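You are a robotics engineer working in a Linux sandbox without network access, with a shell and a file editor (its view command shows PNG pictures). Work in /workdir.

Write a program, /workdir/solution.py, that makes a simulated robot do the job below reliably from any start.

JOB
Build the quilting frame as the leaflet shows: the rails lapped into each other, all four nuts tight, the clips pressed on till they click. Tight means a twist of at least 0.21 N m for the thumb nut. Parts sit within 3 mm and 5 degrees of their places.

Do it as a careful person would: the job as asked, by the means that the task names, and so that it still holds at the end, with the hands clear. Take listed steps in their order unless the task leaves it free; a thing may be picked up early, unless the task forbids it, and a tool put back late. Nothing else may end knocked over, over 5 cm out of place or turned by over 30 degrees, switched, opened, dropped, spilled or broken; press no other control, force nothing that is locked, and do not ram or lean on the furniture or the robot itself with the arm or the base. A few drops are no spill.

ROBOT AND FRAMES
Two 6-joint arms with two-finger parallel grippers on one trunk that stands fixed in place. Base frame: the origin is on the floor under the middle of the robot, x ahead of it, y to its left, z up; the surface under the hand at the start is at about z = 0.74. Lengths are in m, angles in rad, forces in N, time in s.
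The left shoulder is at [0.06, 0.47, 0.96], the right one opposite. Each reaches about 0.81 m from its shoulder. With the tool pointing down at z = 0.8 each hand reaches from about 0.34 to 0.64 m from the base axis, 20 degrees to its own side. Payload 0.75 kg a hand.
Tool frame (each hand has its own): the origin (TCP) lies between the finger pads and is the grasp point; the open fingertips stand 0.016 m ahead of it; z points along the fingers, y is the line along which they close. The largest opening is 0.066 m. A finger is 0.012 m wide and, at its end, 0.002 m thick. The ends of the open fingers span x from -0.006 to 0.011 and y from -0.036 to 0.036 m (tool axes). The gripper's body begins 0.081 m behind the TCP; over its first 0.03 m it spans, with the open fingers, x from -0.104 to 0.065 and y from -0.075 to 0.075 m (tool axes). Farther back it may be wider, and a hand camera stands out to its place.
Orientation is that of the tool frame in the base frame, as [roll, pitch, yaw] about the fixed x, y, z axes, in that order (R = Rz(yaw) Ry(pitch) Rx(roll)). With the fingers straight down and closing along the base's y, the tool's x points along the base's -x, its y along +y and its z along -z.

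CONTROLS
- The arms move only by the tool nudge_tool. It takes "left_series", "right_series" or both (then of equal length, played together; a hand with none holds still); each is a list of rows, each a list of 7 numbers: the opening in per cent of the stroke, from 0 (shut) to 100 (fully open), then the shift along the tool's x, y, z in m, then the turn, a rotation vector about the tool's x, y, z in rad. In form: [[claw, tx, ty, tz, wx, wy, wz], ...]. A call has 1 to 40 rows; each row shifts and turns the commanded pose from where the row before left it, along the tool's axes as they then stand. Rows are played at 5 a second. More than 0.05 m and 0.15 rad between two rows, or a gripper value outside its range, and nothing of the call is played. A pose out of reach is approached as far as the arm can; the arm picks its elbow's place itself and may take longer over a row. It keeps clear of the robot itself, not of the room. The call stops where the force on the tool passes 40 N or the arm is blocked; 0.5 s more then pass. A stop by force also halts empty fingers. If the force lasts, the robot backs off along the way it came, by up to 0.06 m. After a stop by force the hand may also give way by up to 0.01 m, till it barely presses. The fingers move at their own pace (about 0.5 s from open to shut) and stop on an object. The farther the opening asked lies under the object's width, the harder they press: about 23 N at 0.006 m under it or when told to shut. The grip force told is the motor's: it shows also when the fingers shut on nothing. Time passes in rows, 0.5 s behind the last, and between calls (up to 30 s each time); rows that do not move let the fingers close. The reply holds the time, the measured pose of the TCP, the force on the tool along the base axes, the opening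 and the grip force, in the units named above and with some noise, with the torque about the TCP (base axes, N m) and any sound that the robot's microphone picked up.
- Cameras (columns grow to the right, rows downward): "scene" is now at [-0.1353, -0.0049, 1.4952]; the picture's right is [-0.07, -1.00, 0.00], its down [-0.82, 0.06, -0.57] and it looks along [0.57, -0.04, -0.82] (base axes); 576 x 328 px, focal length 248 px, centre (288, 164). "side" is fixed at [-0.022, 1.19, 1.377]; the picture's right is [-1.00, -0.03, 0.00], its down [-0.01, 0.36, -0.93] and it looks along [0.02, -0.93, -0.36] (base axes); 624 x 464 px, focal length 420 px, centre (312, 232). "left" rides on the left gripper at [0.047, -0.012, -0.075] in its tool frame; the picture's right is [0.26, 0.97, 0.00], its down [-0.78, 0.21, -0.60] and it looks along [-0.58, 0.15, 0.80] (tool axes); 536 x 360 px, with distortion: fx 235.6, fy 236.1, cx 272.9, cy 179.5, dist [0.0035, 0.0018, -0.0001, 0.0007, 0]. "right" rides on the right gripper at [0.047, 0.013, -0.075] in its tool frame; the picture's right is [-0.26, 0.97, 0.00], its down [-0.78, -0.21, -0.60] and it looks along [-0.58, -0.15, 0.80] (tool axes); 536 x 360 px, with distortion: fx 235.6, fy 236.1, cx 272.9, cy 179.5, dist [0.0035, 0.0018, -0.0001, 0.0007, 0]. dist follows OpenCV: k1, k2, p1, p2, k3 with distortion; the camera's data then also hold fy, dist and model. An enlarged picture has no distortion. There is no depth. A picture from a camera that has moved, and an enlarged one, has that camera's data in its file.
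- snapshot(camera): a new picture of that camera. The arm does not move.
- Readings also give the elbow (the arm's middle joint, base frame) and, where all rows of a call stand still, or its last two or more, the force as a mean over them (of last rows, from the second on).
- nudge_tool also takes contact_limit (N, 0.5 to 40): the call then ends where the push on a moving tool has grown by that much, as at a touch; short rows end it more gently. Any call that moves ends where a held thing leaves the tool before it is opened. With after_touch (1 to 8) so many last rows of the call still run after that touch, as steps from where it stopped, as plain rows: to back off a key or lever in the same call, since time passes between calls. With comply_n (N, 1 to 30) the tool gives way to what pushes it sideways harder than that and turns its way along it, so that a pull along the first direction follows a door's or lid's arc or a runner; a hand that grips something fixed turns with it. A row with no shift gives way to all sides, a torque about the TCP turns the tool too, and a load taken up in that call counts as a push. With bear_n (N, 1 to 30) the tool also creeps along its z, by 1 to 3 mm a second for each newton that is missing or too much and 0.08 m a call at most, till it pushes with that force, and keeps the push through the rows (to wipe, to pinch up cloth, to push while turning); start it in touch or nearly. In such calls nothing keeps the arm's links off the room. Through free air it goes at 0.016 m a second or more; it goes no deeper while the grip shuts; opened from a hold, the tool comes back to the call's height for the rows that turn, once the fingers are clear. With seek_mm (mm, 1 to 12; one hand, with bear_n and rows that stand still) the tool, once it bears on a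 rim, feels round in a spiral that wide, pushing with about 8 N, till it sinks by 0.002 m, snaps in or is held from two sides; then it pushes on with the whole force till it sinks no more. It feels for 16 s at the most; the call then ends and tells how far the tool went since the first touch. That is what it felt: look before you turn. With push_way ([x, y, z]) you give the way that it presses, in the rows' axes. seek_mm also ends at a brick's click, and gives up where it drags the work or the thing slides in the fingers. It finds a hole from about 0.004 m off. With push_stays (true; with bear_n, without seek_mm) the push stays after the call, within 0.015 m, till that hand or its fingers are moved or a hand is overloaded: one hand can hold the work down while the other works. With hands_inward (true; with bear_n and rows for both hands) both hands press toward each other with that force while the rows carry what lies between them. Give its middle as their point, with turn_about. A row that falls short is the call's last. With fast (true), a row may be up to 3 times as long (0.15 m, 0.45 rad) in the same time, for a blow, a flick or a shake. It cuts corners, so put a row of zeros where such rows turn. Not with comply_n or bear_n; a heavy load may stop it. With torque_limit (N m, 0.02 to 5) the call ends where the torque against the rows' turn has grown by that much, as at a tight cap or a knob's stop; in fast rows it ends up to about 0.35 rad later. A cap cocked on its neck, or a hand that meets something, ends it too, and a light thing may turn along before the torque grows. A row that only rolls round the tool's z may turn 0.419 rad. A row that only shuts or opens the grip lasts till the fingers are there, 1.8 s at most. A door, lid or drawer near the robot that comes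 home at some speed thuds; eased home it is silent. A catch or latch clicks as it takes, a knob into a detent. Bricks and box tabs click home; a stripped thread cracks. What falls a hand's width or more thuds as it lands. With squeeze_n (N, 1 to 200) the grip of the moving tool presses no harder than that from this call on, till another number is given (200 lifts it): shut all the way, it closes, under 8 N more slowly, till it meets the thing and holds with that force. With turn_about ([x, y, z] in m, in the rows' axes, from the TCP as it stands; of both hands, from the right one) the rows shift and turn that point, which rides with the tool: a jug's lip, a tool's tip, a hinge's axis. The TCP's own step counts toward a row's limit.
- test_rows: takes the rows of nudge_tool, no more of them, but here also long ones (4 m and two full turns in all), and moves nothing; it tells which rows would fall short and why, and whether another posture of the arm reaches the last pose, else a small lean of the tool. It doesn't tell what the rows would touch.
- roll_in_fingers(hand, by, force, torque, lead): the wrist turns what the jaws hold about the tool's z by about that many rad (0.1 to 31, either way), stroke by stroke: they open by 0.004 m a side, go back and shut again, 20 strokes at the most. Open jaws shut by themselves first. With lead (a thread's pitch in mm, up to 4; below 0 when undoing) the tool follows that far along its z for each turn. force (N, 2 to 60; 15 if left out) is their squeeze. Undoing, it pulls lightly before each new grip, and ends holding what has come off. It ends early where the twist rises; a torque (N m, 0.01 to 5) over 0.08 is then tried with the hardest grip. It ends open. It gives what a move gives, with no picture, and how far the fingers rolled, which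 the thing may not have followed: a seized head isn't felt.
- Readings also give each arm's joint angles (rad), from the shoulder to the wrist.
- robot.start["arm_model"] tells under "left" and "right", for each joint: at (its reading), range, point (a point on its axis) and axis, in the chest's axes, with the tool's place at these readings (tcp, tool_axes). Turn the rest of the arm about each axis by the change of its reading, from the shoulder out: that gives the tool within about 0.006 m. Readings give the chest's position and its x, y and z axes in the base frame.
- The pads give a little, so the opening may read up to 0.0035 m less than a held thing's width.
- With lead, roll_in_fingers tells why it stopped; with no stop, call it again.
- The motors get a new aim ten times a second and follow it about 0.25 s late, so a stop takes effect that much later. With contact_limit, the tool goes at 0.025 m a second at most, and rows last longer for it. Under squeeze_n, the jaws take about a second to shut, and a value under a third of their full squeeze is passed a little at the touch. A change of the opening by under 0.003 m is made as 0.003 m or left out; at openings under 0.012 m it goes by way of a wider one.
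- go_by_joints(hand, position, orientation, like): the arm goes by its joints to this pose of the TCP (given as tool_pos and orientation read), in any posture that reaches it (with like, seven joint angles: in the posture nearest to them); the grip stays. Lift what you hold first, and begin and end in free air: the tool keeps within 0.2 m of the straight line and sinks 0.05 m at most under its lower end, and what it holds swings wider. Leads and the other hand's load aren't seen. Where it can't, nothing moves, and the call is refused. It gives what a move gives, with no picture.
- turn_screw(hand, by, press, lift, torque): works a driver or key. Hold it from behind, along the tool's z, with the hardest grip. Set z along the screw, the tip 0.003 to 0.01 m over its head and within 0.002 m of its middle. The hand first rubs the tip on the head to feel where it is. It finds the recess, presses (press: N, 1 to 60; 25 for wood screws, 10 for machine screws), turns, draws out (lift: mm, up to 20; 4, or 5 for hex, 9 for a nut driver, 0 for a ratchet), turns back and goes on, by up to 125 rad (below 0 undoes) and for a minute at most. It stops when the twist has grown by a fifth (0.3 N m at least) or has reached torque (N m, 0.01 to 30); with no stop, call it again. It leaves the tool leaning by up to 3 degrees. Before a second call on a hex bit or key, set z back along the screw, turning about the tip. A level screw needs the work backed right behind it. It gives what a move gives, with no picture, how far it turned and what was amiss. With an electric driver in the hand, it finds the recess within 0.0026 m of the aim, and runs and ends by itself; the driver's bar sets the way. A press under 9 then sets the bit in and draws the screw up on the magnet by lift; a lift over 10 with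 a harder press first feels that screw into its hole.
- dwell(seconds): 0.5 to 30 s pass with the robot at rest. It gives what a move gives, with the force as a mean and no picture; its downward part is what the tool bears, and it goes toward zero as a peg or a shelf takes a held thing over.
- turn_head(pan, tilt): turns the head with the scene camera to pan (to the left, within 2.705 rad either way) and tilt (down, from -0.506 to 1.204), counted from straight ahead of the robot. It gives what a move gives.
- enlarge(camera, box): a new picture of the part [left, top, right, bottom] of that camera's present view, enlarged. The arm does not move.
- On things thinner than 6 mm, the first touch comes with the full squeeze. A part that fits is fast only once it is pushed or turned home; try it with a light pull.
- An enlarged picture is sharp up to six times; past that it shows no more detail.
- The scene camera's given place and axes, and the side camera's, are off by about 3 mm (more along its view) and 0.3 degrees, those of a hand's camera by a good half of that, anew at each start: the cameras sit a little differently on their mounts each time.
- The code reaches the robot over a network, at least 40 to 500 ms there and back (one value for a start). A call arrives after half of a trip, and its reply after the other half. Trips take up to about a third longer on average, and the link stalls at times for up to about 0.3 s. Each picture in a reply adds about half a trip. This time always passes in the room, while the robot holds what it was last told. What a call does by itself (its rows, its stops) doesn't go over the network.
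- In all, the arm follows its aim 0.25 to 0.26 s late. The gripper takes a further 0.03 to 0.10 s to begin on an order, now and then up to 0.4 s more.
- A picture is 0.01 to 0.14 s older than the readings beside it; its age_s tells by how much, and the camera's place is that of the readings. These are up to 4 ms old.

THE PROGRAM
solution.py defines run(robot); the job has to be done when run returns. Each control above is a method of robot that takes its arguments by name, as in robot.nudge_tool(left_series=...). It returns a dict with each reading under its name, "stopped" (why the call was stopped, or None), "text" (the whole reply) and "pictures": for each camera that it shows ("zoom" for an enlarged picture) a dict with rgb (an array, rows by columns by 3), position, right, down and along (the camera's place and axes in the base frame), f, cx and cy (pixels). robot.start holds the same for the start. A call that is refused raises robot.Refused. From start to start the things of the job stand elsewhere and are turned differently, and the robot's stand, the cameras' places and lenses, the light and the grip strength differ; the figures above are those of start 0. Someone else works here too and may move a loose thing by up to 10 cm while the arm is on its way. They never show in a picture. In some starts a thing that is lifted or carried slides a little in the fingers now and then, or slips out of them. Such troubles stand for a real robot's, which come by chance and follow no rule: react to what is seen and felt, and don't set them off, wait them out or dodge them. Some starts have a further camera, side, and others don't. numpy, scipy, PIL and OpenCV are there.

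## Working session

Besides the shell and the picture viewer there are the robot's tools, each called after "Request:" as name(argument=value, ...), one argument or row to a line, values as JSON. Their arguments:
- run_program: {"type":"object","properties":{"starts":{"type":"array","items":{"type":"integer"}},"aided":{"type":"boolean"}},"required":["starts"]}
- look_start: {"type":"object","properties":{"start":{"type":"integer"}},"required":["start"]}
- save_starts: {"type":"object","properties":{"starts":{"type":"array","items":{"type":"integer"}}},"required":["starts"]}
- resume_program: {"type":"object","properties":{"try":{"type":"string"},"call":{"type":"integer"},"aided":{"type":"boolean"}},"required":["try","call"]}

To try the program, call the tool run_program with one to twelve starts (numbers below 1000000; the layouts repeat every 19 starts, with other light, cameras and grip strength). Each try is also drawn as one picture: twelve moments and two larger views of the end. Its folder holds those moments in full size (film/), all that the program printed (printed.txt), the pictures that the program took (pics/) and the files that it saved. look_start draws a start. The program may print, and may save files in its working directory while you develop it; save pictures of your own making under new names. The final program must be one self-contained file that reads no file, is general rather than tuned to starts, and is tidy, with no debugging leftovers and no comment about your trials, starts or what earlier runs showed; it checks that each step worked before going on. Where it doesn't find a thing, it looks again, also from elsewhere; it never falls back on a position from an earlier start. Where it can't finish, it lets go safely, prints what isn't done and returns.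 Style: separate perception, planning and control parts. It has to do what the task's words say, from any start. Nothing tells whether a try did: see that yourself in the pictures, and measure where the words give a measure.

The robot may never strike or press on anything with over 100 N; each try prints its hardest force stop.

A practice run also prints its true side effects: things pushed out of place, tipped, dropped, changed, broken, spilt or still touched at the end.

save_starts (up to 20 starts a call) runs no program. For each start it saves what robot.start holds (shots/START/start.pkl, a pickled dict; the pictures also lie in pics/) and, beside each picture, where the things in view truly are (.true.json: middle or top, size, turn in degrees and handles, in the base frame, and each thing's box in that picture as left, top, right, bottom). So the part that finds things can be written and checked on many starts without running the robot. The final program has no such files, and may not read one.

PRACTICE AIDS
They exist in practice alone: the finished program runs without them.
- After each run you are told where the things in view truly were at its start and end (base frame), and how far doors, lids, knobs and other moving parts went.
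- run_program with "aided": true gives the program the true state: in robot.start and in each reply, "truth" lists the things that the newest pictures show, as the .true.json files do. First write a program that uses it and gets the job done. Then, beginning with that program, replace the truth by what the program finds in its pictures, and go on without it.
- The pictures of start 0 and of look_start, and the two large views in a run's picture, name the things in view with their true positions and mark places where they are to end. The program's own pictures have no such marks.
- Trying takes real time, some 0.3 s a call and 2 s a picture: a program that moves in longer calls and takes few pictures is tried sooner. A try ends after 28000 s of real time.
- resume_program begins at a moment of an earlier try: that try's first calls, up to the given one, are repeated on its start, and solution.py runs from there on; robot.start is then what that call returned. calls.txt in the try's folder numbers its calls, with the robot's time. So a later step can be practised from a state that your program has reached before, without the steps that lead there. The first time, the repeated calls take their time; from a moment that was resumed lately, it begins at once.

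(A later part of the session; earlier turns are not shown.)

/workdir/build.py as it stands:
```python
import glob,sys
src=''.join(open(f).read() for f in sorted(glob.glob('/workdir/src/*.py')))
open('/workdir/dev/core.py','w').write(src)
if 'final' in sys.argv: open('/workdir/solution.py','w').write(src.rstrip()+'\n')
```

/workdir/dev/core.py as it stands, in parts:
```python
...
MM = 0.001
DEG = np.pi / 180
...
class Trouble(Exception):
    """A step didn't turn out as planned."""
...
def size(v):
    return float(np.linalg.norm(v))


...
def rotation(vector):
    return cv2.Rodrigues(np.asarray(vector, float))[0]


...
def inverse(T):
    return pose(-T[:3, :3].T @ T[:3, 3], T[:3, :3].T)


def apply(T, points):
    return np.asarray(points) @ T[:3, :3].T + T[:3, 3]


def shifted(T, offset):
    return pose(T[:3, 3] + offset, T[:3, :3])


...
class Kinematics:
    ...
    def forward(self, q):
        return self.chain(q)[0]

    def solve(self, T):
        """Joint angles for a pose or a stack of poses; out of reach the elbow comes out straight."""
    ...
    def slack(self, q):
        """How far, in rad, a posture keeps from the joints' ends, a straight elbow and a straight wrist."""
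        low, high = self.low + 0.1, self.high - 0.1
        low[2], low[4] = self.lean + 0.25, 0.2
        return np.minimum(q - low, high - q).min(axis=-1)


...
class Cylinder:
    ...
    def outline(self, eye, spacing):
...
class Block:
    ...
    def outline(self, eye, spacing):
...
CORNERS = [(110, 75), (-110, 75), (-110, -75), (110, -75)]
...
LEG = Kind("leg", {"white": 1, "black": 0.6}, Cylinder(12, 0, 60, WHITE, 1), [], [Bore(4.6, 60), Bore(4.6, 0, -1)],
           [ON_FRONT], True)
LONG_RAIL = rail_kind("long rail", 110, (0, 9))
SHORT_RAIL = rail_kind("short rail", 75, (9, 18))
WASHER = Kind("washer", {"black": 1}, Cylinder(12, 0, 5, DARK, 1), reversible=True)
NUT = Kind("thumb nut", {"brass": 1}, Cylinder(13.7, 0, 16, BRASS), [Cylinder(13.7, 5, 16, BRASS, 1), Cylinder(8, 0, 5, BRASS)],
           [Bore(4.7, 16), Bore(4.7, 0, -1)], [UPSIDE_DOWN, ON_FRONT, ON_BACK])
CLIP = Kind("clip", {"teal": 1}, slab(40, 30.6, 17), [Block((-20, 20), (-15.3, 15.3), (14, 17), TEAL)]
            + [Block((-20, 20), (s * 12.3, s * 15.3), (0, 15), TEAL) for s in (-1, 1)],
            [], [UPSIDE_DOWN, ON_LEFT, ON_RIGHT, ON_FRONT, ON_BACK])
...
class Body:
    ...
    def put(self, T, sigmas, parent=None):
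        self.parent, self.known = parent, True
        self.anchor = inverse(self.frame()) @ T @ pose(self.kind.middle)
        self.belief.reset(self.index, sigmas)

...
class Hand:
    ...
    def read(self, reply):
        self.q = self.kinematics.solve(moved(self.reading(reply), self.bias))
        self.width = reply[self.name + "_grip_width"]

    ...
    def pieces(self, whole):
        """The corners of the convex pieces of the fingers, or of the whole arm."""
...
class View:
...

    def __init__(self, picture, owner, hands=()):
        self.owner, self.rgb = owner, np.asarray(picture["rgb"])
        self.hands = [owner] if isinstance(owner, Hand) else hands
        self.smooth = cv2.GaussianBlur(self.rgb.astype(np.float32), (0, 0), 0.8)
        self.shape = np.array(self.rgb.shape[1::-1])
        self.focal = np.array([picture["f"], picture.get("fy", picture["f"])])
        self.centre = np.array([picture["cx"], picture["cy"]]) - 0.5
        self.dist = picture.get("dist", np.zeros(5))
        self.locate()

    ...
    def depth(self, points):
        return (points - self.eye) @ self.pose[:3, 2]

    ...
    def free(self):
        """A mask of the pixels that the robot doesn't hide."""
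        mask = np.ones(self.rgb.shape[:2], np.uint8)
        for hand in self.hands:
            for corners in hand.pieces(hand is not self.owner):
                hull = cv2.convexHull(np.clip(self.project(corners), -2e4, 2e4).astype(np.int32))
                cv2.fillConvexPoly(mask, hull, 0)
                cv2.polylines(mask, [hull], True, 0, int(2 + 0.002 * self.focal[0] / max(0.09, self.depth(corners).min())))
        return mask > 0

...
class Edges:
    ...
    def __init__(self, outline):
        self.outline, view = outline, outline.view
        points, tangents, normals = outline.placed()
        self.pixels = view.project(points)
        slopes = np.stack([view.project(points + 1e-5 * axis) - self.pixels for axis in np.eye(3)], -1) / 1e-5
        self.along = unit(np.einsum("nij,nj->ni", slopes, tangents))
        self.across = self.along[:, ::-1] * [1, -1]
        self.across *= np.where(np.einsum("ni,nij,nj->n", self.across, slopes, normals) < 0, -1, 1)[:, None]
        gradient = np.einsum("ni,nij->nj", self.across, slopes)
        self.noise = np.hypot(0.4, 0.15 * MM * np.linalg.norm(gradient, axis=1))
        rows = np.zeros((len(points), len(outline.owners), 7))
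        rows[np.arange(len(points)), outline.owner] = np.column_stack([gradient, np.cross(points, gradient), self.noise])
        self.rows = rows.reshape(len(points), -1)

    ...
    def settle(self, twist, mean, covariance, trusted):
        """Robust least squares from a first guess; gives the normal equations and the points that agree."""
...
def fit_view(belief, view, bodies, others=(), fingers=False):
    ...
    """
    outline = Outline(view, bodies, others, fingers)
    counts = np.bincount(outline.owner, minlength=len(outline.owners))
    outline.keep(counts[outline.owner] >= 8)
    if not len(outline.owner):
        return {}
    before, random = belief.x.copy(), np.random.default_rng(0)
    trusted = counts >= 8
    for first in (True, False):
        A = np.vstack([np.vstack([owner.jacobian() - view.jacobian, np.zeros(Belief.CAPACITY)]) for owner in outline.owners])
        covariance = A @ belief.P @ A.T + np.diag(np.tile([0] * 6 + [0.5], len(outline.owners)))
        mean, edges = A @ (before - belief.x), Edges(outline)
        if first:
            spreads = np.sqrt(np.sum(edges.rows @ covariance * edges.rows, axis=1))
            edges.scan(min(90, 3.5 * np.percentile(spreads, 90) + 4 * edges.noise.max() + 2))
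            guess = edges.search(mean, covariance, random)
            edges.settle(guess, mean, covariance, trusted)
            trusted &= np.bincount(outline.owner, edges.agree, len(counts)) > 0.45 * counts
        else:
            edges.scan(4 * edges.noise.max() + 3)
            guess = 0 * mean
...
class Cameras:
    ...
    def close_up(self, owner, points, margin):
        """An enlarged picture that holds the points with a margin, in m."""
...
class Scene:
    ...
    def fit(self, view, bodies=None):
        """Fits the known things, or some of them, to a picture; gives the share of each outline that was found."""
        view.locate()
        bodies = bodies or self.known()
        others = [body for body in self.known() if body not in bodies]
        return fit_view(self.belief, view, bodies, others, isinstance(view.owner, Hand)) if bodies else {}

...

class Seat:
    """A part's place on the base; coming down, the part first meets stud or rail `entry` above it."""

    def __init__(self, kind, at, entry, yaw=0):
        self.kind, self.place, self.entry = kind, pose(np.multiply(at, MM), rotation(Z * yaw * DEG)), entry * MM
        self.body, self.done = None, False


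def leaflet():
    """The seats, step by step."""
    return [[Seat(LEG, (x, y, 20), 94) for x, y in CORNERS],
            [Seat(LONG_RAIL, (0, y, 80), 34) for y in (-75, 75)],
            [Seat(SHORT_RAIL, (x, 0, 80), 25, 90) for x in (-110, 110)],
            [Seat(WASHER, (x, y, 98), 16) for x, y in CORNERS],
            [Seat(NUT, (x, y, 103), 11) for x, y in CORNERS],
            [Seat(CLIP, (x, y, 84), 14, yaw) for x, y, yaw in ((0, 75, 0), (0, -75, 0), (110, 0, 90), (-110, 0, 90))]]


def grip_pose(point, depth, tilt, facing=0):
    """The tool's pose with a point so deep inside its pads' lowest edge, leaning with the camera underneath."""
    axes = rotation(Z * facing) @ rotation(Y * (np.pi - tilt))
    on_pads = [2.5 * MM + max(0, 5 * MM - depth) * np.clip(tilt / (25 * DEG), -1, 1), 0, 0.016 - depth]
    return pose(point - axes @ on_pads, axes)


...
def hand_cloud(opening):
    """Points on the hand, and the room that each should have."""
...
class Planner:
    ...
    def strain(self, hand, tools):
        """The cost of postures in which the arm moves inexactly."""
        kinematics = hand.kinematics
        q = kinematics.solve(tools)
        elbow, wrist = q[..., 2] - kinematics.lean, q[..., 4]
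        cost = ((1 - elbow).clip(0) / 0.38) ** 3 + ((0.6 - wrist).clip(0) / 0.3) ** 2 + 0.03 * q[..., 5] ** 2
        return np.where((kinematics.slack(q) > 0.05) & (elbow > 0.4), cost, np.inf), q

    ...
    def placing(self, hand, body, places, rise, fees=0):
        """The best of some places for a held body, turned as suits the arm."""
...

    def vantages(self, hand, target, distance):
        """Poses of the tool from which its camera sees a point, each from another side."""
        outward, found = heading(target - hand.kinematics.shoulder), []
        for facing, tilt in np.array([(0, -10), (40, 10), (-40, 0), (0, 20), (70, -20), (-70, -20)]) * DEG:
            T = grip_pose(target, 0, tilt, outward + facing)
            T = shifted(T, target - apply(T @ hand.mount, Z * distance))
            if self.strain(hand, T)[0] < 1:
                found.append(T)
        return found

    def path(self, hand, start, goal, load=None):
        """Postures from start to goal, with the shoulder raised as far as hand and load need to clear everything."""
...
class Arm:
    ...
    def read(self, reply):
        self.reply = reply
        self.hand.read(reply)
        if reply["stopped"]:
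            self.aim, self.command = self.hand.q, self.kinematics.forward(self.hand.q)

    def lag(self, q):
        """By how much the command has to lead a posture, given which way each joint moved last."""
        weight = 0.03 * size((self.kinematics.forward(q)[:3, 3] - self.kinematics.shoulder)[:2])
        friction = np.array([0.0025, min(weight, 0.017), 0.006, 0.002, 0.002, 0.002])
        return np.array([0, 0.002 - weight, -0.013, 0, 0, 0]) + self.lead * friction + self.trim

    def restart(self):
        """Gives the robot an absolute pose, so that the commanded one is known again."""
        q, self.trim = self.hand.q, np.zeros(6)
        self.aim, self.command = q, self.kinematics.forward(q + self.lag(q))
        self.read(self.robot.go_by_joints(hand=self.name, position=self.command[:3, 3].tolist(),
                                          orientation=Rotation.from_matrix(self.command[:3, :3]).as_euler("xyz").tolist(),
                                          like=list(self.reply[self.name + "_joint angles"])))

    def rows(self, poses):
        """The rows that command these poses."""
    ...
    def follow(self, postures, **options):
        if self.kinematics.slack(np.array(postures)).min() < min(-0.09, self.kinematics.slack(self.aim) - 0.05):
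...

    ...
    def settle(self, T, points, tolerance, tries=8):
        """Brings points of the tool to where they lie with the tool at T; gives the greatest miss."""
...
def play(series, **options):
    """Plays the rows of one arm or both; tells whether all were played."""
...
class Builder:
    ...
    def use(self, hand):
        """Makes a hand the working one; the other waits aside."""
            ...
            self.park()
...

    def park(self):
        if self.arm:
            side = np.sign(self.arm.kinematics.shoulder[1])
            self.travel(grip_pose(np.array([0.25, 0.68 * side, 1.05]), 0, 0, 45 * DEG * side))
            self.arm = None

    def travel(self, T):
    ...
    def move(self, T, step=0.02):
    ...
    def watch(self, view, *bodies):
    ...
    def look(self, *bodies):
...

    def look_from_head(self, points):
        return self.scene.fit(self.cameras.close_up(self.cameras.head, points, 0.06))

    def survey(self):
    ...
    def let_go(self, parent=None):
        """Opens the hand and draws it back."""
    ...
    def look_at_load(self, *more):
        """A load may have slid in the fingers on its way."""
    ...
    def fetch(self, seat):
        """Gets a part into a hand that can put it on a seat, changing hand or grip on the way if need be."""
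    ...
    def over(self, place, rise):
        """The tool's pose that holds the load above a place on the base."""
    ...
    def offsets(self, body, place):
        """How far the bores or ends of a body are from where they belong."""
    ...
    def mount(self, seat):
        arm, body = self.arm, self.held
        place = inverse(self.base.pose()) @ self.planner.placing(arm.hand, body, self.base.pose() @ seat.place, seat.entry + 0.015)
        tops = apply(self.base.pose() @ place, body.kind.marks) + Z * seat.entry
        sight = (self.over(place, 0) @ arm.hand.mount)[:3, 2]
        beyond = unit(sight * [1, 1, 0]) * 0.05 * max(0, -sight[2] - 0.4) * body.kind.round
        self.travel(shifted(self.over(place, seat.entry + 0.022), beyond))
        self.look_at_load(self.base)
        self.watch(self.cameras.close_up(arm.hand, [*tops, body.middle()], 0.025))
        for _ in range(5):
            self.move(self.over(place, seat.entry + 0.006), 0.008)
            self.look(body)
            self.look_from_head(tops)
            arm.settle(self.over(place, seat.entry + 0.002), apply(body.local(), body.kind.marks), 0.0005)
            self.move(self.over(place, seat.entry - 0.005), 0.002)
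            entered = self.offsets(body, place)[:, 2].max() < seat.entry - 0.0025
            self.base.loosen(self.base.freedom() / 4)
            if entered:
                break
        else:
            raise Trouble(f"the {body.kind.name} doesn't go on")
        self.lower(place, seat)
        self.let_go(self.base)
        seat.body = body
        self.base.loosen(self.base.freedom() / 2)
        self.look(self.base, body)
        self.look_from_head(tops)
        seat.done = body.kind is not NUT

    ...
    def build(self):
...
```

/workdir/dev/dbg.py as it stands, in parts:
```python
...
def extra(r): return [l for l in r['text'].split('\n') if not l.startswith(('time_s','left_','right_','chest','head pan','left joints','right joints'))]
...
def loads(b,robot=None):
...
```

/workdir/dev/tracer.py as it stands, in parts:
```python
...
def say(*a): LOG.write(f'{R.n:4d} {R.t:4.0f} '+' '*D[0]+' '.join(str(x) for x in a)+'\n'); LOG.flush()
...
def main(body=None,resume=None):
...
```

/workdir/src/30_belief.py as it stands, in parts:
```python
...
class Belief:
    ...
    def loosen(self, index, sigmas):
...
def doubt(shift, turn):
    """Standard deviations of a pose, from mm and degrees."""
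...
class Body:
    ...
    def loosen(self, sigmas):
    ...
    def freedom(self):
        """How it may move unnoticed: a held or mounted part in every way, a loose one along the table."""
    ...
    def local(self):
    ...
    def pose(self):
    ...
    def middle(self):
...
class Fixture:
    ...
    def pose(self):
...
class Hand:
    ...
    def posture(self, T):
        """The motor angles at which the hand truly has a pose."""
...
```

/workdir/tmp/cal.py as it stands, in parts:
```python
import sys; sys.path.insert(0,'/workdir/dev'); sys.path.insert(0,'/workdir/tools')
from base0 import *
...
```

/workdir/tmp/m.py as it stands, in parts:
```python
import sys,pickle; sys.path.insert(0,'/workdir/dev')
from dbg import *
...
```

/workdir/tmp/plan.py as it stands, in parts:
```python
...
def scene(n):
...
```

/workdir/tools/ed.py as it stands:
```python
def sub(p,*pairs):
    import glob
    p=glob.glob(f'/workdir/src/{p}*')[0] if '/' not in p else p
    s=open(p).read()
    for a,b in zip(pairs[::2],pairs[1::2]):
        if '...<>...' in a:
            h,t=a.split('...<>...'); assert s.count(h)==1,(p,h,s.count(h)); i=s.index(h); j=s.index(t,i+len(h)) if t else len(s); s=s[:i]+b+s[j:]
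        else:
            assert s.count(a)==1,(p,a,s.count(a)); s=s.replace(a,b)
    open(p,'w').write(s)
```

View /workdir/tmp/a.png

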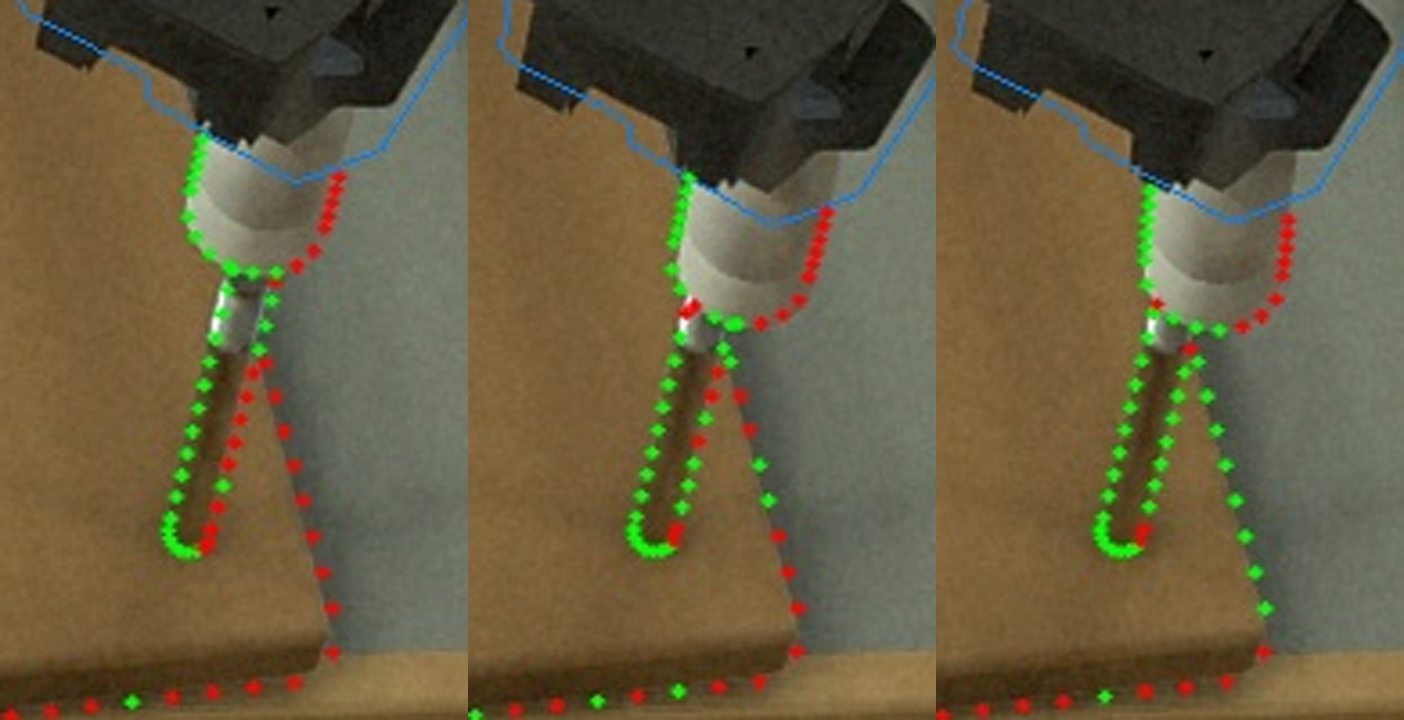

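```bash
cd /workdir
cat > solution.py <<'E'
import sys; sys.path.insert(0,'/workdir/dev')
from tracer import *
import tracer
def body(B,R):
    for s in B.steps[0]:
        if s.body: s.body.put(B.base.pose()@s.place,doubt(0.5,0.5),B.base)
    seats=B.steps[4]; seat=max(seats,key=lambda s:size((B.base.pose()@s.place)[:2,3]-[0.06,-0.47]))
    B.fetch(seat); arm,b=B.arm,B.held
    place = inverse(B.base.pose()) @ B.planner.placing(arm.hand, b, B.base.pose() @ seat.place, seat.entry + 0.015)
    tops = apply(B.base.pose() @ place, b.kind.marks) + Z * seat.entry
    B.travel(B.over(place,seat.entry+0.022)); B.look_at_load(B.base); B.watch(B.cameras.close_up(arm.hand,[*tops,b.middle()],0.025))
    rng=np.random.default_rng(1); e=seat.entry
    off=lambda:((apply(b.pose(), b.kind.marks) - apply(B.base.pose() @ place, b.kind.marks))[0]-Z*e)*1e3
    for k in range(36):
        how=['plain','dither','seek'][k%3]; r=[0,1.5,2.5][k//3%3]; a=rng.uniform(0,6.3); d=np.array([np.cos(a),np.sin(a),0])*r*MM
        B.move(B.over(place,e+0.006),0.008); B.base.loosen(B.base.freedom()/4); B.look_at_load(B.base); B.look_from_head(tops)
        m=arm.settle(shifted(B.over(place,e+0.002),d),apply(b.local(),b.kind.marks),0.0005); o0=off(); t0=R.t; txt=''
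        if how=='plain': B.move(shifted(B.over(place,e-0.004),d),0.002)
        if how=='dither':
            s=np.linspace(0,1,36); path=[shifted(B.over(place,e+0.001-0.0035*u),d+0.002*min(1,4*u)*np.array([np.cos(u*6*6.28),np.sin(u*6*6.28),0])) for u in s]+[shifted(B.over(place,e-0.004),d)]
            arm.follow([arm.hand.posture(T) for T in path])
        if how=='seek':
            play({arm:arm.rows([arm.command]*2)},bear_n=6,seek_mm=4,push_way=(-arm.hand.pose()[2,:3]).tolist()); txt=extra(arm.reply)
        say('TRIAL',how,r,'before',o0,'after',off(),'F',arm.reply['right_force'],'t %.0f'%(R.t-t0),txt)
        if how=='seek':
            try: arm.restart(); say('restart',off(),R.t)
            except R.Refused as x: say('refused',x); arm.aim=arm.hand.q; arm.command=arm.kinematics.forward(arm.aim+arm.lag(arm.aim))
run=main(body,("020_start17",166))
E
```

```text
(no output)
```

Request:
resume_program(
  try="020_start17",
  call=166,
  aided=true,
)

```text
start 17: the program ran to its end; ended at 774 s after 325 calls; force stops 0; side effects: frame nut1 is still touched; picture: runs/021_start17/film.png
truly, at the start (base frame, m): frame base middle [0.466, -0.075, 0.797], turned -169.0 degrees; long rail middle [0.435, 0.162, 0.757], turned 6.0 degrees; short rail middle [0.424, 0.27, 0.757], turned 6.0 degrees; long rail middle [0.429, 0.216, 0.757], turned 6.0 degrees; short rail middle [0.364, 0.319, 0.757], turned -166.0 degrees; turned leg middle [0.563, -0.269, 0.778], turned -90.0 degrees; washer middle [0.413, -0.269, 0.757], turned -90.0 degrees; turned leg middle [0.543, -0.312, 0.778], turned -69.0 degrees; washer middle [0.413, -0.323, 0.757], turned -90.0 degrees; turned leg middle [0.54, -0.369, 0.778], turned -61.0 degrees; washer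 middle [0.413, -0.377, 0.757], turned -90.0 degrees; turned leg middle [0.563, -0.431, 0.778], turned -90.0 degrees; washer middle [0.413, -0.431, 0.757], turned -90.0 degrees; thumb nut middle [0.488, -0.269, 0.756], turned -90.0 degrees; quilt clip middle [0.338, -0.269, 0.756], turned 0.0 degrees; thumb nut middle [0.488, -0.323, 0.756], turned -90.0 degrees
truly, at the end (base frame, m): frame base middle [0.372, -0.083, 0.797], turned -178.0 degrees; long rail middle [0.435, 0.162, 0.757], turned 6.0 degrees; short rail middle [0.424, 0.27, 0.757], turned 6.0 degrees; long rail middle [0.429, 0.216, 0.757], turned 6.0 degrees; short rail middle [0.364, 0.319, 0.757], turned -166.0 degrees; turned leg middle [0.48, -0.005, 0.79], turned -122.0 degrees; washer middle [0.413, -0.269, 0.757], turned -90.0 degrees; turned leg middle [0.485, -0.154, 0.79], turned -47.0 degrees; turned leg middle [0.261, -0.011, 0.79], turned -8.0 degrees; turned leg middle [0.563, -0.431, 0.778], turned -90.0 degrees; thumb nut middle [0.485, -0.002, 0.862], turned -114.0 degrees; quilt clip middle [0.338, -0.269, 0.756], turned 0.0 degrees; thumb nut middle [0.488, -0.323, 0.756], turned -90.0 degrees; quilt clip middle [0.338, -0.323, 0.756], turned 0.0 degrees; thumb nut middle [0.488, -0.377, 0.756], turned -90.0 degrees; quilt clip middle [0.338, -0.377, 0.756], turned 0.0 degrees
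```

```bash
cd /workdir && d=$(ls -d runs/* | tail -1); echo $d; head -16 $d/trace.txt | cut -c1-200; grep "TRIAL\|restart\|refused\|TROUBLE" $d/trace.txt | cut -c1-420
```

```text
runs/021_start17
 166    0  close_on thumb nut14  right tilt 28 at [ 484.5 -266.   756. ] up [ 0.3 -0.  57. ]
 168  313   look ba8 lo5 lo6 sh9 le7 le4 th9 wa9 | thumb nut14 [ 0.1 -0.   0.  -0.  -0.   0.3]
 170  315   look ba7 lo6 sh9 le6 le3 th9 wa9 | thumb nut14 [ 0.  -0.  -0.  -0.   0.  -0.1]
 172  316   look ba7 le5 le3 th9 th9 wa9 | thumb nut14 [-0.   0.   0.1 -0.   0.  -0.2]
 176  320   settle: 1.21
 179  323   settle: 0.81
 180  324  close_on: w 0.0264 true-belief [ 3.4 -3.  -0. ] z0.748 tilt0
 182  326  look ba6 le2 th8 wa9 | thumb nut14 [ 0.4  0.2 -0.8 -0.2 -2.7  0.1]
 182  326 pick: in hand [-0.   0.2 -2.  -0.2 -2.8  0.1]
 184  334 look ba7 lo9 lo9 sh8 sh9 le9 th9 | thumb nut14 [ 0.3 -0.1 -0.1  0.3  0.8 -0.1] | base0 [ 0.1 -0.2 -0.  -0.   0.  -0.1]
 185  334 look ba8 lo9 lo9 le9 th9
 187  335 look ba6 lo9 lo9 sh7 sh8 le9 th9 | thumb nut14 [ 0.1  0.  -0.2  0.  -0.  -0. ] | base0 [ 0.3  0.1  0.   0.   0.  -0.1]
 188  335 fit scene ba9 lo9 lo9 le9 le9
 193  341 settle: 0.50
 194  342 TRIAL plain 0 before [ 0.3 -0.   1.2] after [-0.3 -0.6 -4.7] F [-3.5, -2.3, 3.7] t 1 
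 196  343 look ba8 lo9 lo9 sh9 le9 th9 | thumb nut14 [-0.1 -0.   0.1 -0.  -1.4 -0. ] | base0 [ 0.6 -0.7  0.   0.   0.  -0.3]
 194  342 TRIAL plain 0 before [ 0.3 -0.   1.2] after [-0.3 -0.6 -4.7] F [-3.5, -2.3, 3.7] t 1 
 200  354 TRIAL dither 0 before [0.  0.4 2.8] after [ 0.1 -0.1 -0.1] F [1.6, 0.7, 1.1] t 8 
 207  362 TRIAL seek 0 before [ 0.1 -0.2  1.8] after [-0.2 -0.2 -4.6] F [-3.2, -4.0, 5.5] t 4 ['the right tool went since the first touch: [-0.0005, -0.0003, -0.0051]', 'stopped in row 2 (right hand): it sank and bears again, or is held from two sides; the commanded pose is now the measured one']
 208  362 restart [-0.2 -0.4 -4.6] 362.5
 218  370 TRIAL plain 1.5 before [ 1.  -1.   1.9] after [2.4 1.1 1.8] F [-0.8, -1.0, 8.4] t 1 
 230  387 TRIAL dither 1.5 before [-1.   1.8  3.4] after [0.5 2.9 2. ] F [3.1, 3.9, -0.9] t 8 
 238  402 TRIAL seek 1.5 before [-1.5  0.2  1.8] after [-1.2 -3.4 -4.1] F [0.4, 0.8, 2.4] t 9 ['the right tool went since the first touch: [-0.0014, -0.0062, -0.006]', 'stopped in row 2 (right hand): it sank and bears again, or is held from two sides; the commanded pose is now the measured one']
 239  403 restart [-1.3 -3.5 -4.1] 402.6
 244  407 TRIAL plain 2.5 before [ 0.7 -2.1  2.2] after [ 1.5 -2.4  2. ] F [-2.4, -2.3, 6.1] t 1 
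 256  424 TRIAL dither 2.5 before [-2.1  1.   2. ] after [-1.2 -0.1 -3.7] F [2.1, 0.7, -1.9] t 8 
 263  446 TRIAL seek 2.5 before [-2.  -1.   1.8] after [-1.  -1.2 -4.4] F [5.1, 3.5, 6.3] t 18 ['the right tool went since the first touch: [-0.0007, -0.001, -0.0005]']
 264  447 restart [-1.  -1.2 -4.4] 446.7
 273  454 TRIAL plain 0 before [-0.2 -0.2  1.6] after [0.4 0.5 1.2] F [-3.4, -2.7, 11.0] t 1 
 281  467 TRIAL dither 0 before [-0.3  0.   1.6] after [0.8 0.2 1.3] F [1.7, 2.9, 3.4] t 8 
 290  491 TRIAL seek 0 before [0.1 0.2 2.3] after [2.8 4.6 1.9] F [3.2, 3.9, 8.9] t 18 ['the right tool went since the first touch: [0.0001, 0.0011, 0.0]']
 291  492 restart [3.  4.7 2.1] 491.9
 296  496 TRIAL plain 1.5 before [-1.1  1.   1.9] after [-0.5  2.   1.8] F [0.1, -1.2, 8.4] t 1 
 301  506 TRIAL dither 1.5 before [ 0.4 -1.7  2.9] after [ 0.2 -3.2 -4. ] F [0.6, 0.9, 0.5] t 8 
 308  517 TRIAL seek 1.5 before [-0.3  1.8  2.5] after [-1.2 -1.3 -3.7] F [-1.1, -0.6, 4.9] t 6 ['the right tool went since the first touch: [-0.0027, -0.0044, -0.006]', 'stopped in row 2 (right hand): it sank and bears again, or is held from two sides; the commanded pose is now the measured one']
 309  518 restart [-1.2 -1.2 -3.7] 517.5
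 321  527 TRIAL plain 2.5 before [-1.5  1.8  4.4] after [-0.2  3.   2. ] F [-0.7, -0.5, 10.9] t 1 
 327  539 TRIAL dither 2.5 before [1.3 2.1 1.9] after [-0.1  3.6  3.3] F [-0.4, -1.2, -1.2] t 8 
 339  554 TRIAL seek 2.5 before [-1.7  0.3  1.2] after [-2.2 -2.9 -4.3] F [0.2, -0.9, 4.6] t 6 ['the right tool went since the first touch: [-0.002, -0.0043, -0.0059]', 'stopped in row 2 (right hand): it sank and bears again, or is held from two sides; the commanded pose is now the measured one']
 340  554 restart [-2.3 -2.9 -4.2] 554.4
 348  561 TRIAL plain 0 before [0.2 0.1 2.3] after [1.7 1.3 2.4] F [-0.1, -1.0, 4.6] t 1 
 354  573 TRIAL dither 0 before [-0.2 -0.1  2. ] after [-0.1 -1.1 -3.4] F [5.4, 5.8, -0.7] t 8 
 366  600 TRIAL seek 0 before [0.7 0.8 2.7] after [3.5 4.2 2.1] F [0.0, 0.7, 10.1] t 18 ['the right tool went since the first touch: [0.0001, 0.0011, -0.0001]']
 367  600 restart [3.4 4.1 2.2] 600.5
 377  608 TRIAL plain 1.5 before [-0.4  0.8  2.1] after [0.5 2.2 1.1] F [-2.8, -4.5, 11.4] t 1 
 384  621 TRIAL dither 1.5 before [-2.   0.2  1.6] after [-1.3 -0.2 -3.7] F [1.5, 0.6, -1.4] t 8 
 390  630 TRIAL seek 1.5 before [ 1.4 -0.2  2.1] after [-1.2 -1.7 -4.2] F [-1.5, -0.8, 4.9] t 6 ['the right tool went since the first touch: [-0.0035, -0.0024, -0.0059]', 'stopped in row 2 (right hand): it sank and bears again, or is held from two sides; the commanded pose is now the measured one']
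 391  631 restart [-1.3 -1.8 -4.1] 631.1
 402  641 TRIAL plain 2.5 before [ 2.5 -0.9  2.5] after [3.8 0.4 2.3] F [-3.3, -4.2, 7.6] t 1 
 408  652 TRIAL dither 2.5 before [-0.6 -2.3  1.7] after [-0.8 -3.8 -3.7] F [3.9, 5.1, -0.2] t 8 
 419  668 TRIAL seek 2.5 before [-2.2 -0.6  2.4] after [-0.8 -0.7 -4. ] F [-3.8, -3.9, 4.3] t 8 ['the right tool went since the first touch: [-0.0018, -0.0032, -0.0062]', 'stopped in row 2 (right hand): it sank and bears again, or is held from two sides; the commanded pose is now the measured one']
 420  668 restart [-0.9 -1.2 -3.9] 668.4
 426  673 TRIAL plain 0 before [-0.4 -0.2  1.2] after [-0.3 -0.2  1.2] F [-3.1, -3.3, 7.0] t 1 
 435  688 TRIAL dither 0 before [-0.4 -0.1  2.3] after [-0.2 -2.6 -3.7] F [2.0, 2.0, -1.7] t 8 
 441  696 TRIAL seek 0 before [-0.4  0.   1.4] after [-0.5 -0.9 -4.1] F [0.5, 1.7, 5.5] t 4 ['the right tool went since the first touch: [-0.0004, -0.0011, -0.0055]', 'stopped in row 2 (right hand): it sank and bears again, or is held from two sides; the commanded pose is now the measured one']
 442  696 restart [-0.5 -0.9 -4. ] 696.3
 451  704 TRIAL plain 1.5 before [-0.9 -0.5  1.3] after [-0.5 -1.  -3.6] F [1.9, 1.6, 5.4] t 1 
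 461  719 TRIAL dither 1.5 before [0.5 0.8 1.2] after [4.9 3.9 2.5] F [5.2, 5.7, 0.3] t 8 
 469  732 TRIAL seek 1.5 before [-0.5 -1.   1.6] after [-1.6 -2.4 -3.8] F [0.1, -0.6, 4.4] t 8 ['the right tool went since the first touch: [-0.0026, -0.0031, -0.006]', 'stopped in row 2 (right hand): it sank and bears again, or is held from two sides; the commanded pose is now the measured one']
 470  733 restart [-1.7 -2.5 -3.8] 733.2
 476  738 TRIAL plain 2.5 before [ 0.6 -2.7  3. ] after [ 2.4 -3.3  2.3] F [-3.9, -3.1, 7.4] t 1 
 483  751 TRIAL dither 2.5 before [-2.1 -1.8  2.7] after [-0.4 -1.5 -1.2] F [-0.6, -0.3, -1.4] t 8 
 490  773 TRIAL seek 2.5 before [ 2.1 -1.   2.4] after [4.1 2.9 2.2] F [-0.2, 1.5, 9.3] t 18 ['the right tool went since the first touch: [0.0, 0.001, -0.0002]']
 491  774 restart [3.6 2.5 2.3] 773.8
```

```bash
cd /workdir
cat > tmp/e.py <<'E'
import sys; sys.path.insert(0,'/workdir/tools')
from ed import sub
sub('30_','''    def __init__(self, picture, owner, hands=()):
        self.owner, self.rgb = owner, np.asarray(picture["rgb"])
        self.hands = [owner] if isinstance(owner, Hand) else hands
''','''    def __init__(self, picture, owner, hands=()):
        self.owner, self.hands, self.rgb = owner, hands, np.asarray(picture["rgb"])
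''','''            for corners in hand.pieces(hand is not self.owner):
''','''            for corners in hand.pieces(hand is not self.owner):
                if hand is not self.owner and self.depth(corners).min() < 0.05:
                    continue
''')
sub('35_','''        self.noise = np.hypot(0.4, 0.15 * MM * np.linalg.norm(gradient, axis=1))
''','''        self.noise, swell = np.hypot([[0.4], [0.28]], np.outer([0.15 * MM, 0.22 * MM], np.linalg.norm(gradient, axis=1)))
''','np.cross(points, gradient), self.noise])','np.cross(points, gradient), swell])','[0] * 6 + [0.5]','[0] * 6 + [1]',
'''    for first in (True, False):''','''    for rough in (True, False):''','        if first:','        if rough:')
sub('50_','''class Seat:...<>...def grip_pose''','''class Seat:
    """A part's place on the base. Its gates are the heights above it at which the part has to fit over something."""

    def __init__(self, kind, at, gates, yaw=0):
        self.kind, self.place = kind, pose(np.multiply(at, MM), rotation(Z * yaw * DEG))
        self.gates, self.entry = np.multiply(gates, MM), gates[0] * MM
        self.body, self.done = None, False


def leaflet():
    """The seats, step by step."""
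    return [[Seat(LEG, (x, y, 20), (94, 76)) for x, y in CORNERS],
            [Seat(LONG_RAIL, (0, y, 80), (34, 16)) for y in (-75, 75)],
            [Seat(SHORT_RAIL, (x, 0, 80), (25, 9), 90) for x in (-110, 110)],
            [Seat(WASHER, (x, y, 98), (16,)) for x, y in CORNERS],
            [Seat(NUT, (x, y, 103), (11,)) for x, y in CORNERS],
            [Seat(CLIP, (x, y, 84), (14,), yaw) for x, y, yaw in ((0, 75, 0), (0, -75, 0), (110, 0, 90), (-110, 0, 90))]]


''','''    def vantages(self''','''    def lookout(self, hand):
        """The pose in which an idle hand waits, with its camera on the work."""
        side = np.sign(hand.kinematics.shoulder[1])
        return grip_pose(np.array([0.42, 0.57 * side, 1.0]), 0, 22 * DEG, -65 * DEG * side)

    def vantages(self''')
sub('60_','''        self.hand.read(reply)
        if reply["stopped"]:
            self.aim, self.command = self.hand.q, self.kinematics.forward(self.hand.q)
''','''        self.hand.read(reply)
''','''        self.read(self.robot.go_by_joints(hand=self.name, position=self.command[:3, 3].tolist(),
                                          orientation=Rotation.from_matrix(self.command[:3, :3]).as_euler("xyz").tolist(),
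                                          like=list(self.reply[self.name + "_joint angles"])))
''','''        self.hand.read(self.robot.go_by_joints(
            hand=self.name, position=self.command[:3, 3].tolist(), like=list(self.reply[self.name + "_joint angles"]),
            orientation=Rotation.from_matrix(self.command[:3, :3]).as_euler("xyz").tolist()))
''','''        if reply["stopped"]:
            return False
    return True''','''        if reply["stopped"]:
            for arm in series:
                arm.restart()
            return False
    return True''')
sub('70_','''            side = np.sign(self.arm.kinematics.shoulder[1])
            self.travel(grip_pose(np.array([0.25, 0.68 * side, 1.05]), 0, 0, 45 * DEG * side))
''','''            self.travel(self.planner.lookout(self.arm.hand))
''','''    def look_from_head(self, points):
        return self.scene.fit(self.cameras.close_up(self.cameras.head, points, 0.06))
''','''    def look_from_aside(self, points):
        """Looks at a place with the head and with idle hands; gives the greatest share found of each outline."""
        shares = {}
        for owner in [self.cameras.head, *(hand for hand, arm in self.arms.items() if arm is not self.arm)]:
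            for body, share in self.scene.fit(self.cameras.close_up(owner, points, 0.06)).items():
                shares[body] = max(share, shares.get(body, 0))
        return shares
''','''        for _ in range(5):
            self.move(self.over(place, seat.entry + 0.006), 0.008)...<>...    def build(self):''','''        for gate in seat.gates:
            self.pass_gate(place, gate, gate == seat.entry)
        tips = apply(inverse(body.local()), hand_cloud(0.024)[0][:4])
        rise = 0.005 if body.kind is NUT else max(0, -tips[:, 2].min())
        self.move(self.over(place, rise), 0.004)
        self.offsets(body, place)
        self.let_go(self.base)
        seat.body = body
        self.base.loosen(self.base.freedom() / 2)
        self.look(self.base, body)
        self.look_from_aside(apply(body.pose(), body.kind.corners))
        seat.done = body.kind is not NUT

    def pass_gate(self, place, gate, aim):
        """Lowers the load past a height at which it may catch; if it does, lifts it a little and aims anew."""
        body = self.held
        for attempt in range(10):
            if aim or attempt:
                self.move(self.over(place, gate + 0.005), 0.008)
                self.look_at_load()
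                self.look_from_aside(apply(body.pose(), body.kind.marks))
                self.arm.settle(self.over(place, gate + 0.002), apply(body.local(), body.kind.marks), 0.0005)
            self.move(self.over(place, gate - 0.0045), 0.002)
            self.base.loosen(self.base.freedom() / 5)
            if self.offsets(body, place)[:, 2].max() < gate - 0.002:
                return
        raise Trouble(f"the {body.kind.name} doesn't go on")

''')
E
python3 tmp/e.py && python3 build.py && cat > tmp/t.py <<'E'
import sys; sys.path.insert(0,'/workdir/dev')
from dbg import *
from core import *
B=loads(open('/workdir/runs/020_start17/cp/166.pkl','rb').read())
for h in B.arms:
    T=B.planner.lookout(h); print(B.planner.strain(h,T), h.kinematics.slack(h.kinematics.solve(T)))
    C=T@h.mount
    for p in [(0.25,-.2,.85),(0.25,.2,.85),(.55,.2,.85),(.55,-.2,.85),(.4,0,.76)]:
        l=apply(inverse(C),p); print(p,(l[:2]/l[2]*236).round(),size(l).__round__(2))
E
python3 tmp/t.py
```

```text
(array(0.08), array([ 0.47,  0.05,  1.71, -0.39,  1.42,  1.67])) 0.6836511011419089
(0.25, -0.2, 0.85) [-224.   24.] 0.87
(0.25, 0.2, 0.85) [-233.  -55.] 0.5
(0.55, 0.2, 0.85) [-54.  18.] 0.51
(0.55, -0.2, 0.85) [-111.   56.] 0.88
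(0.4, 0, 0.76) [-134.  -10.] 0.7
(array(0.08), array([-0.47,  0.05,  1.71,  0.39,  1.42, -1.67])) 0.6834673556910817
(0.25, -0.2, 0.85) [233. -55.] 0.5
(0.25, 0.2, 0.85) [224.  24.] 0.87
(0.55, 0.2, 0.85) [111.  56.] 0.88
(0.55, -0.2, 0.85) [54. 18.] 0.51
(0.4, 0, 0.76) [134. -10.] 0.7
```

```bash
cd /workdir && sed -i 's/22 \* DEG, -65 \* DEG \* side/22 * DEG, -85 * DEG * side/' src/50_plan.py && python3 build.py && python3 tmp/t.py | head -6 && cat > solution.py <<'E'
import sys; sys.path.insert(0,'/workdir/dev')
from tracer import *
import tracer
def body(B,R):
    for s in B.steps[0]:
        if s.body: s.body.put(B.base.pose()@s.place,doubt(0.5,0.5),B.base)
    B.use(B.cameras.hands['left']); B.park()
    seats=B.steps[4]; seat=max(seats,key=lambda s:size((B.base.pose()@s.place)[:2,3]-[0.06,-0.47]))
    B.fetch(seat); arm,b=B.arm,B.held
    place = inverse(B.base.pose()) @ B.planner.placing(arm.hand, b, B.base.pose() @ seat.place, seat.entry + 0.015)
    tops = apply(B.base.pose() @ place, b.kind.marks) + Z * seat.entry
    B.travel(B.over(place,seat.entry+0.022)); B.look_at_load(B.base); B.watch(B.cameras.close_up(arm.hand,[*tops,b.middle()],0.025))
    rng=np.random.default_rng(1); e=seat.entry
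    off=lambda:((apply(b.pose(), b.kind.marks) - apply(B.base.pose() @ place, b.kind.marks))[0]-Z*e)*1e3
    for k in range(24):
        r=[0,1.3][k%2]; a=k*np.pi/12; d=np.array([np.cos(a),np.sin(a),0])*r*MM
        B.move(B.over(place,e+0.006),0.008); B.base.loosen(B.base.freedom()/5); B.look_at_load(B.base); B.look_from_aside(tops)
        m=arm.settle(shifted(B.over(place,e+0.002),d),apply(b.local(),b.kind.marks),0.0005); o0=off(); t0=R.t; txt=''
        B.move(shifted(B.over(place,e-0.0045),d),0.002)
        say('TRIAL',d*1e3,'before',o0,'after',off(),'F',arm.reply['right_force'],'tilt',b.pose()[:2,2]*57)
run=main(body,("020_start17",166))
E
```

```text
(array(0.12), array([ 0.46,  0.13,  1.6 , -0.36,  1.56,  1.97])) 0.5402016618282122
(0.25, -0.2, 0.85) [-120.   54.] 0.88
(0.25, 0.2, 0.85) [-140.   -7.] 0.51
(0.55, 0.2, 0.85) [ 9. 28.] 0.51
(0.55, -0.2, 0.85) [-31.  71.] 0.88
(0.4, 0, 0.76) [-61.  15.] 0.71
```

Request:
resume_program(
  try="020_start17",
  call=166,
  aided=true,
)

```text
start 17: the program ran to its end; ended at 503 s after 217 calls; force stops 0; side effects: frame nut1 is still touched; picture: runs/022_start17/film.png
truly, at the start (base frame, m): frame base middle [0.466, -0.075, 0.797], turned -169.0 degrees; long rail middle [0.435, 0.162, 0.757], turned 6.0 degrees; short rail middle [0.424, 0.27, 0.757], turned 6.0 degrees; long rail middle [0.429, 0.216, 0.757], turned 6.0 degrees; short rail middle [0.364, 0.319, 0.757], turned -166.0 degrees; turned leg middle [0.563, -0.269, 0.778], turned -90.0 degrees; washer middle [0.413, -0.269, 0.757], turned -90.0 degrees; turned leg middle [0.543, -0.312, 0.778], turned -69.0 degrees; washer middle [0.413, -0.323, 0.757], turned -90.0 degrees; turned leg middle [0.54, -0.369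, 0.778], turned -61.0 degrees; washer middle [0.413, -0.377, 0.757], turned -90.0 degrees; turned leg middle [0.563, -0.431, 0.778], turned -90.0 degrees; washer middle [0.413, -0.431, 0.757], turned -90.0 degrees; thumb nut middle [0.488, -0.269, 0.756], turned -90.0 degrees; quilt clip middle [0.338, -0.269, 0.756], turned 0.0 degrees; thumb nut middle [0.488, -0.323, 0.756], turned -90.0 degrees
truly, at the end (base frame, m): frame base middle [0.37, -0.067, 0.797], turned -175.0 degrees; long rail middle [0.435, 0.162, 0.757], turned 6.0 degrees; short rail middle [0.424, 0.27, 0.757], turned 6.0 degrees; long rail middle [0.429, 0.216, 0.757], turned 6.0 degrees; short rail middle [0.364, 0.319, 0.757], turned -166.0 degrees; turned leg middle [0.474, 0.017, 0.79], turned -127.0 degrees; washer middle [0.413, -0.269, 0.757], turned -90.0 degrees; turned leg middle [0.486, -0.133, 0.79], turned -36.0 degrees; washer middle [0.413, -0.323, 0.757], turned -90.0 degrees; turned leg middle [0.254, -0.001, 0.79], turned -3.0 degrees; washer middle [0.413, -0.377, 0.757], turned -90.0 degrees; turned leg middle [0.563, -0.431, 0.778], turned -90.0 degrees; washer middle [0.413, -0.431, 0.757], turned -90.0 degrees; thumb nut middle [0.475, 0.018, 0.867], turned -122.0 degrees; quilt clip middle [0.338, -0.269, 0.756], turned 0.0 degrees; thumb nut middle [0.488, -0.323, 0.756], turned -90.0 degrees
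Traceback (most recent call last):
  File "/workdir/dev/tracer.py", line 34, in g
    try: r=f(s,*a,**k)
           ~^^^^^^^^^^
  File "/workdir/dev/core.py", line 1434, in settle
    self.follow([goal])
    ~~~~~~~~~~~^^^^^^^^
  File "/workdir/dev/core.py", line 1419, in follow
    raise Trouble("the way leads past a joint's end")
core.Trouble: the way leads past a joint's end
```

```bash
cd /workdir && d=$(ls -d runs/* | tail -1); echo $d; sed -n 9,22p $d/trace.txt | cut -c1-200; grep "TRIAL\|restart\|refused\|TROUBLE" $d/trace.txt | cut -c1-420
```

```text
runs/022_start17
 185  340 pick: in hand [ 0.5  0.2 -2.  -0.  -3.1  0. ]
 187  348 look ba6 lo9 lo9 sh9 sh9 le9 th9 | thumb nut14 [ 0.2 -0.  -0.1  0.3  0.8 -0. ] | base0 [ 0.1 -0.1 -0.  -0.  -0.  -0.1]
 188  348 look ba8 lo9 le9 th9
 190  350 look ba7 lo9 lo9 sh8 sh6 le9 th9 | thumb nut14 [ 0.   0.  -0.1  0.   0.  -0. ] | base0 [ 0.1  0.   0.   0.   0.  -0.1]
 191  350 fit scene ba9 lo9 lo9 le8 le9
 192  350 fit left ba9 le7 le9 le8 cl9 cl9 th0 wa9 wa9 wa9 wa7
 200  358 settle: 0.56
 201  359 TRIAL [0. 0. 0.] before [0.2 0.4 2.5] after [0.8 0.7 1.5] F [-3.1, -3.9, 6.1] tilt [-0.2 -0.2]
 203  360 look ba7 lo9 lo9 sh9 sh7 le9 th9 | thumb nut14 [-0.2 -0.   0.1  0.  -0.2 -0. ] | base0 [-0.1 -0.1 -0.   0.   0.  -0.1]
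 204  360 fit scene ba9 lo9 lo9 le7 le9
 205  360 fit left ba9 le8 le9 le8 cl9 cl8 th9 th9 wa9 wa9 wa9 wa9
 209  365 settle: 0.28
 210  367 TRIAL [1.3 0.3 0. ] before [1.  0.4 1.9] after [2.3 1.6 1. ] F [0.3, 0.1, 5.5] tilt [-0.4 -0.3]
 212  368 look ba7 lo9 lo9 sh8 sh7 le9 th9 | thumb nut14 [ 0.1 -0.  -0.3  0.   0.  -0. ] | base0 [ 0.1  0.1 -0.   0.   0.  -0.1]
 201  359 TRIAL [0. 0. 0.] before [0.2 0.4 2.5] after [0.8 0.7 1.5] F [-3.1, -3.9, 6.1] tilt [-0.2 -0.2]
 210  367 TRIAL [1.3 0.3 0. ] before [1.  0.4 1.9] after [2.3 1.6 1. ] F [0.3, 0.1, 5.5] tilt [-0.4 -0.3]
 220  375 TRIAL [0. 0. 0.] before [ 0.2 -0.3  0.9] after [-0.3  0.4 -4.8] F [-1.0, -1.6, -0.2] tilt [-0.   0.1]
 228  381 TRIAL [0.9 0.9 0. ] before [0.8 1.  2.3] after [0.3 0.4 0.4] F [-2.9, -4.1, 9.7] tilt [ 0. -0.]
 234  386 TRIAL [0. 0. 0.] before [-0.2  0.4  1.5] after [0.4 2.3 1. ] F [0.0, 0.3, 6.5] tilt [-0.  -0.6]
 244  394 TRIAL [0.3 1.3 0. ] before [0.1 1.1 3.2] after [0.8 3.4 1. ] F [0.1, -0.5, 6.5] tilt [-0.4 -0.4]
 255  403 TRIAL [0. 0. 0.] before [0.  0.7 2.3] after [1.4 2.5 0.8] F [-0.7, -0.9, 10.3] tilt [-0.7 -0.5]
 268  413 TRIAL [-0.3  1.3  0. ] before [-1.1  1.5  1.3] after [0.1 2.6 1.1] F [-2.3, -0.2, 14.0] tilt [-0.4 -0.9]
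 281  424 TRIAL [-0.  0.  0.] before [-0.7  0.3  0.9] after [1.5 2.4 1.2] F [-0.8, -0.1, 10.5] tilt [-0.1 -0.6]
 288  430 TRIAL [-0.9  0.9  0. ] before [-1.3  1.2  1.5] after [-0.6  2.5  1.3] F [-3.7, -5.4, 4.9] tilt [-0.5 -0.3]
 299  438 TRIAL [-0.  0.  0.] before [0.3 0.1 1. ] after [0.5 0.8 1. ] F [-1.5, -1.2, 6.0] tilt [-0.1 -0.4]
 310  447 TRIAL [-1.3  0.3  0. ] before [-0.6  0.4  2.2] after [-0.2  0.  -3.4] F [0.4, 1.1, 1.9] tilt [-0.   0.1]
 321  456 TRIAL [-0.  0.  0.] before [ 0.4 -0.2  2.6] after [ 0.7 -0.   0.6] F [-4.3, -4.1, 8.1] tilt [0.1 0.1]
 331  464 TRIAL [-1.3 -0.3  0. ] before [-1.2 -0.3  1. ] after [-1.  -0.1 -4.5] F [-0.7, -2.1, 0.6] tilt [-0.3 -0. ]
 339  470 TRIAL [-0. -0.  0.] before [-0.1 -0.1  1.7] after [ 0.3  0.3 -2. ] F [-3.8, -2.7, 3.2] tilt [ 0.2 -0.1]
 349  478 TRIAL [-0.9 -0.9  0. ] before [-0.6 -0.8  0.7] after [-0.7 -1.8 -4.4] F [-0.8, -0.3, -1.1] tilt [-0.1 -0.1]
 354  482 TRIAL [-0. -0.  0.] before [ 0.  -0.   1.4] after [-0.4 -0.8 -2.3] F [-3.9, -3.5, -0.6] tilt [-0.  -0.2]
 363  489 TRIAL [-0.3 -1.3  0. ] before [-0.8 -1.2  1.6] after [-0.5 -0.6 -4.6] F [1.0, 1.6, 3.8] tilt [0.3 0.1]
 371  495 TRIAL [-0. -0.  0.] before [ 0.4 -0.5  2.2] after [ 0.4 -0.5 -4.6] F [-0.1, 0.1, 6.6] tilt [0.  0.4]
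 379  502 TRIAL [ 0.3 -1.3  0. ] before [ 0.5 -1.6  1.1] after [ 0.9 -1.   1. ] F [4.0, 4.5, 2.6] tilt [-0.1 -0.2]
 383  503  TROUBLE the way leads past a joint's end
```

```bash
cd /workdir && rm -f tmp/a.png; d=runs/022_start17; python3 tools/mont.py tmp/a.png 2 1.4 $d/ov/{0188,0192,0205,0204}.jpg; python3 - <<'E'
import sys; sys.path.insert(0,'/workdir/dev')
from dbg import *
from core import *
B=loads(open('/workdir/runs/022_start17/cp/383.pkl','rb').read())
h=B.arm.hand; print(h.q,h.kinematics.lean,h.kinematics.low,h.kinematics.high,B.arm.trim*1e3, h.pose())
E
grep -A14 '^270 ' $d/moves.txt | cut -c1-120
```

```text
[ 0.88  1.07  0.44 -0.05  1.38  0.13] 0.19611087610132444 [-3.05 -1.82  0.03 -3.05 -1.83 -3.05] [3.05 1.22 3.11 3.05 2.2  3.05] [  3.01   2.08 -18.98  -4.48  10.05   4.89] [[-0.68 -0.71  0.16  0.47]
 [-0.69  0.7   0.18  0.02]
 [-0.24  0.01 -0.97  0.88]
 [ 0.    0.    0.    1.  ]]
```

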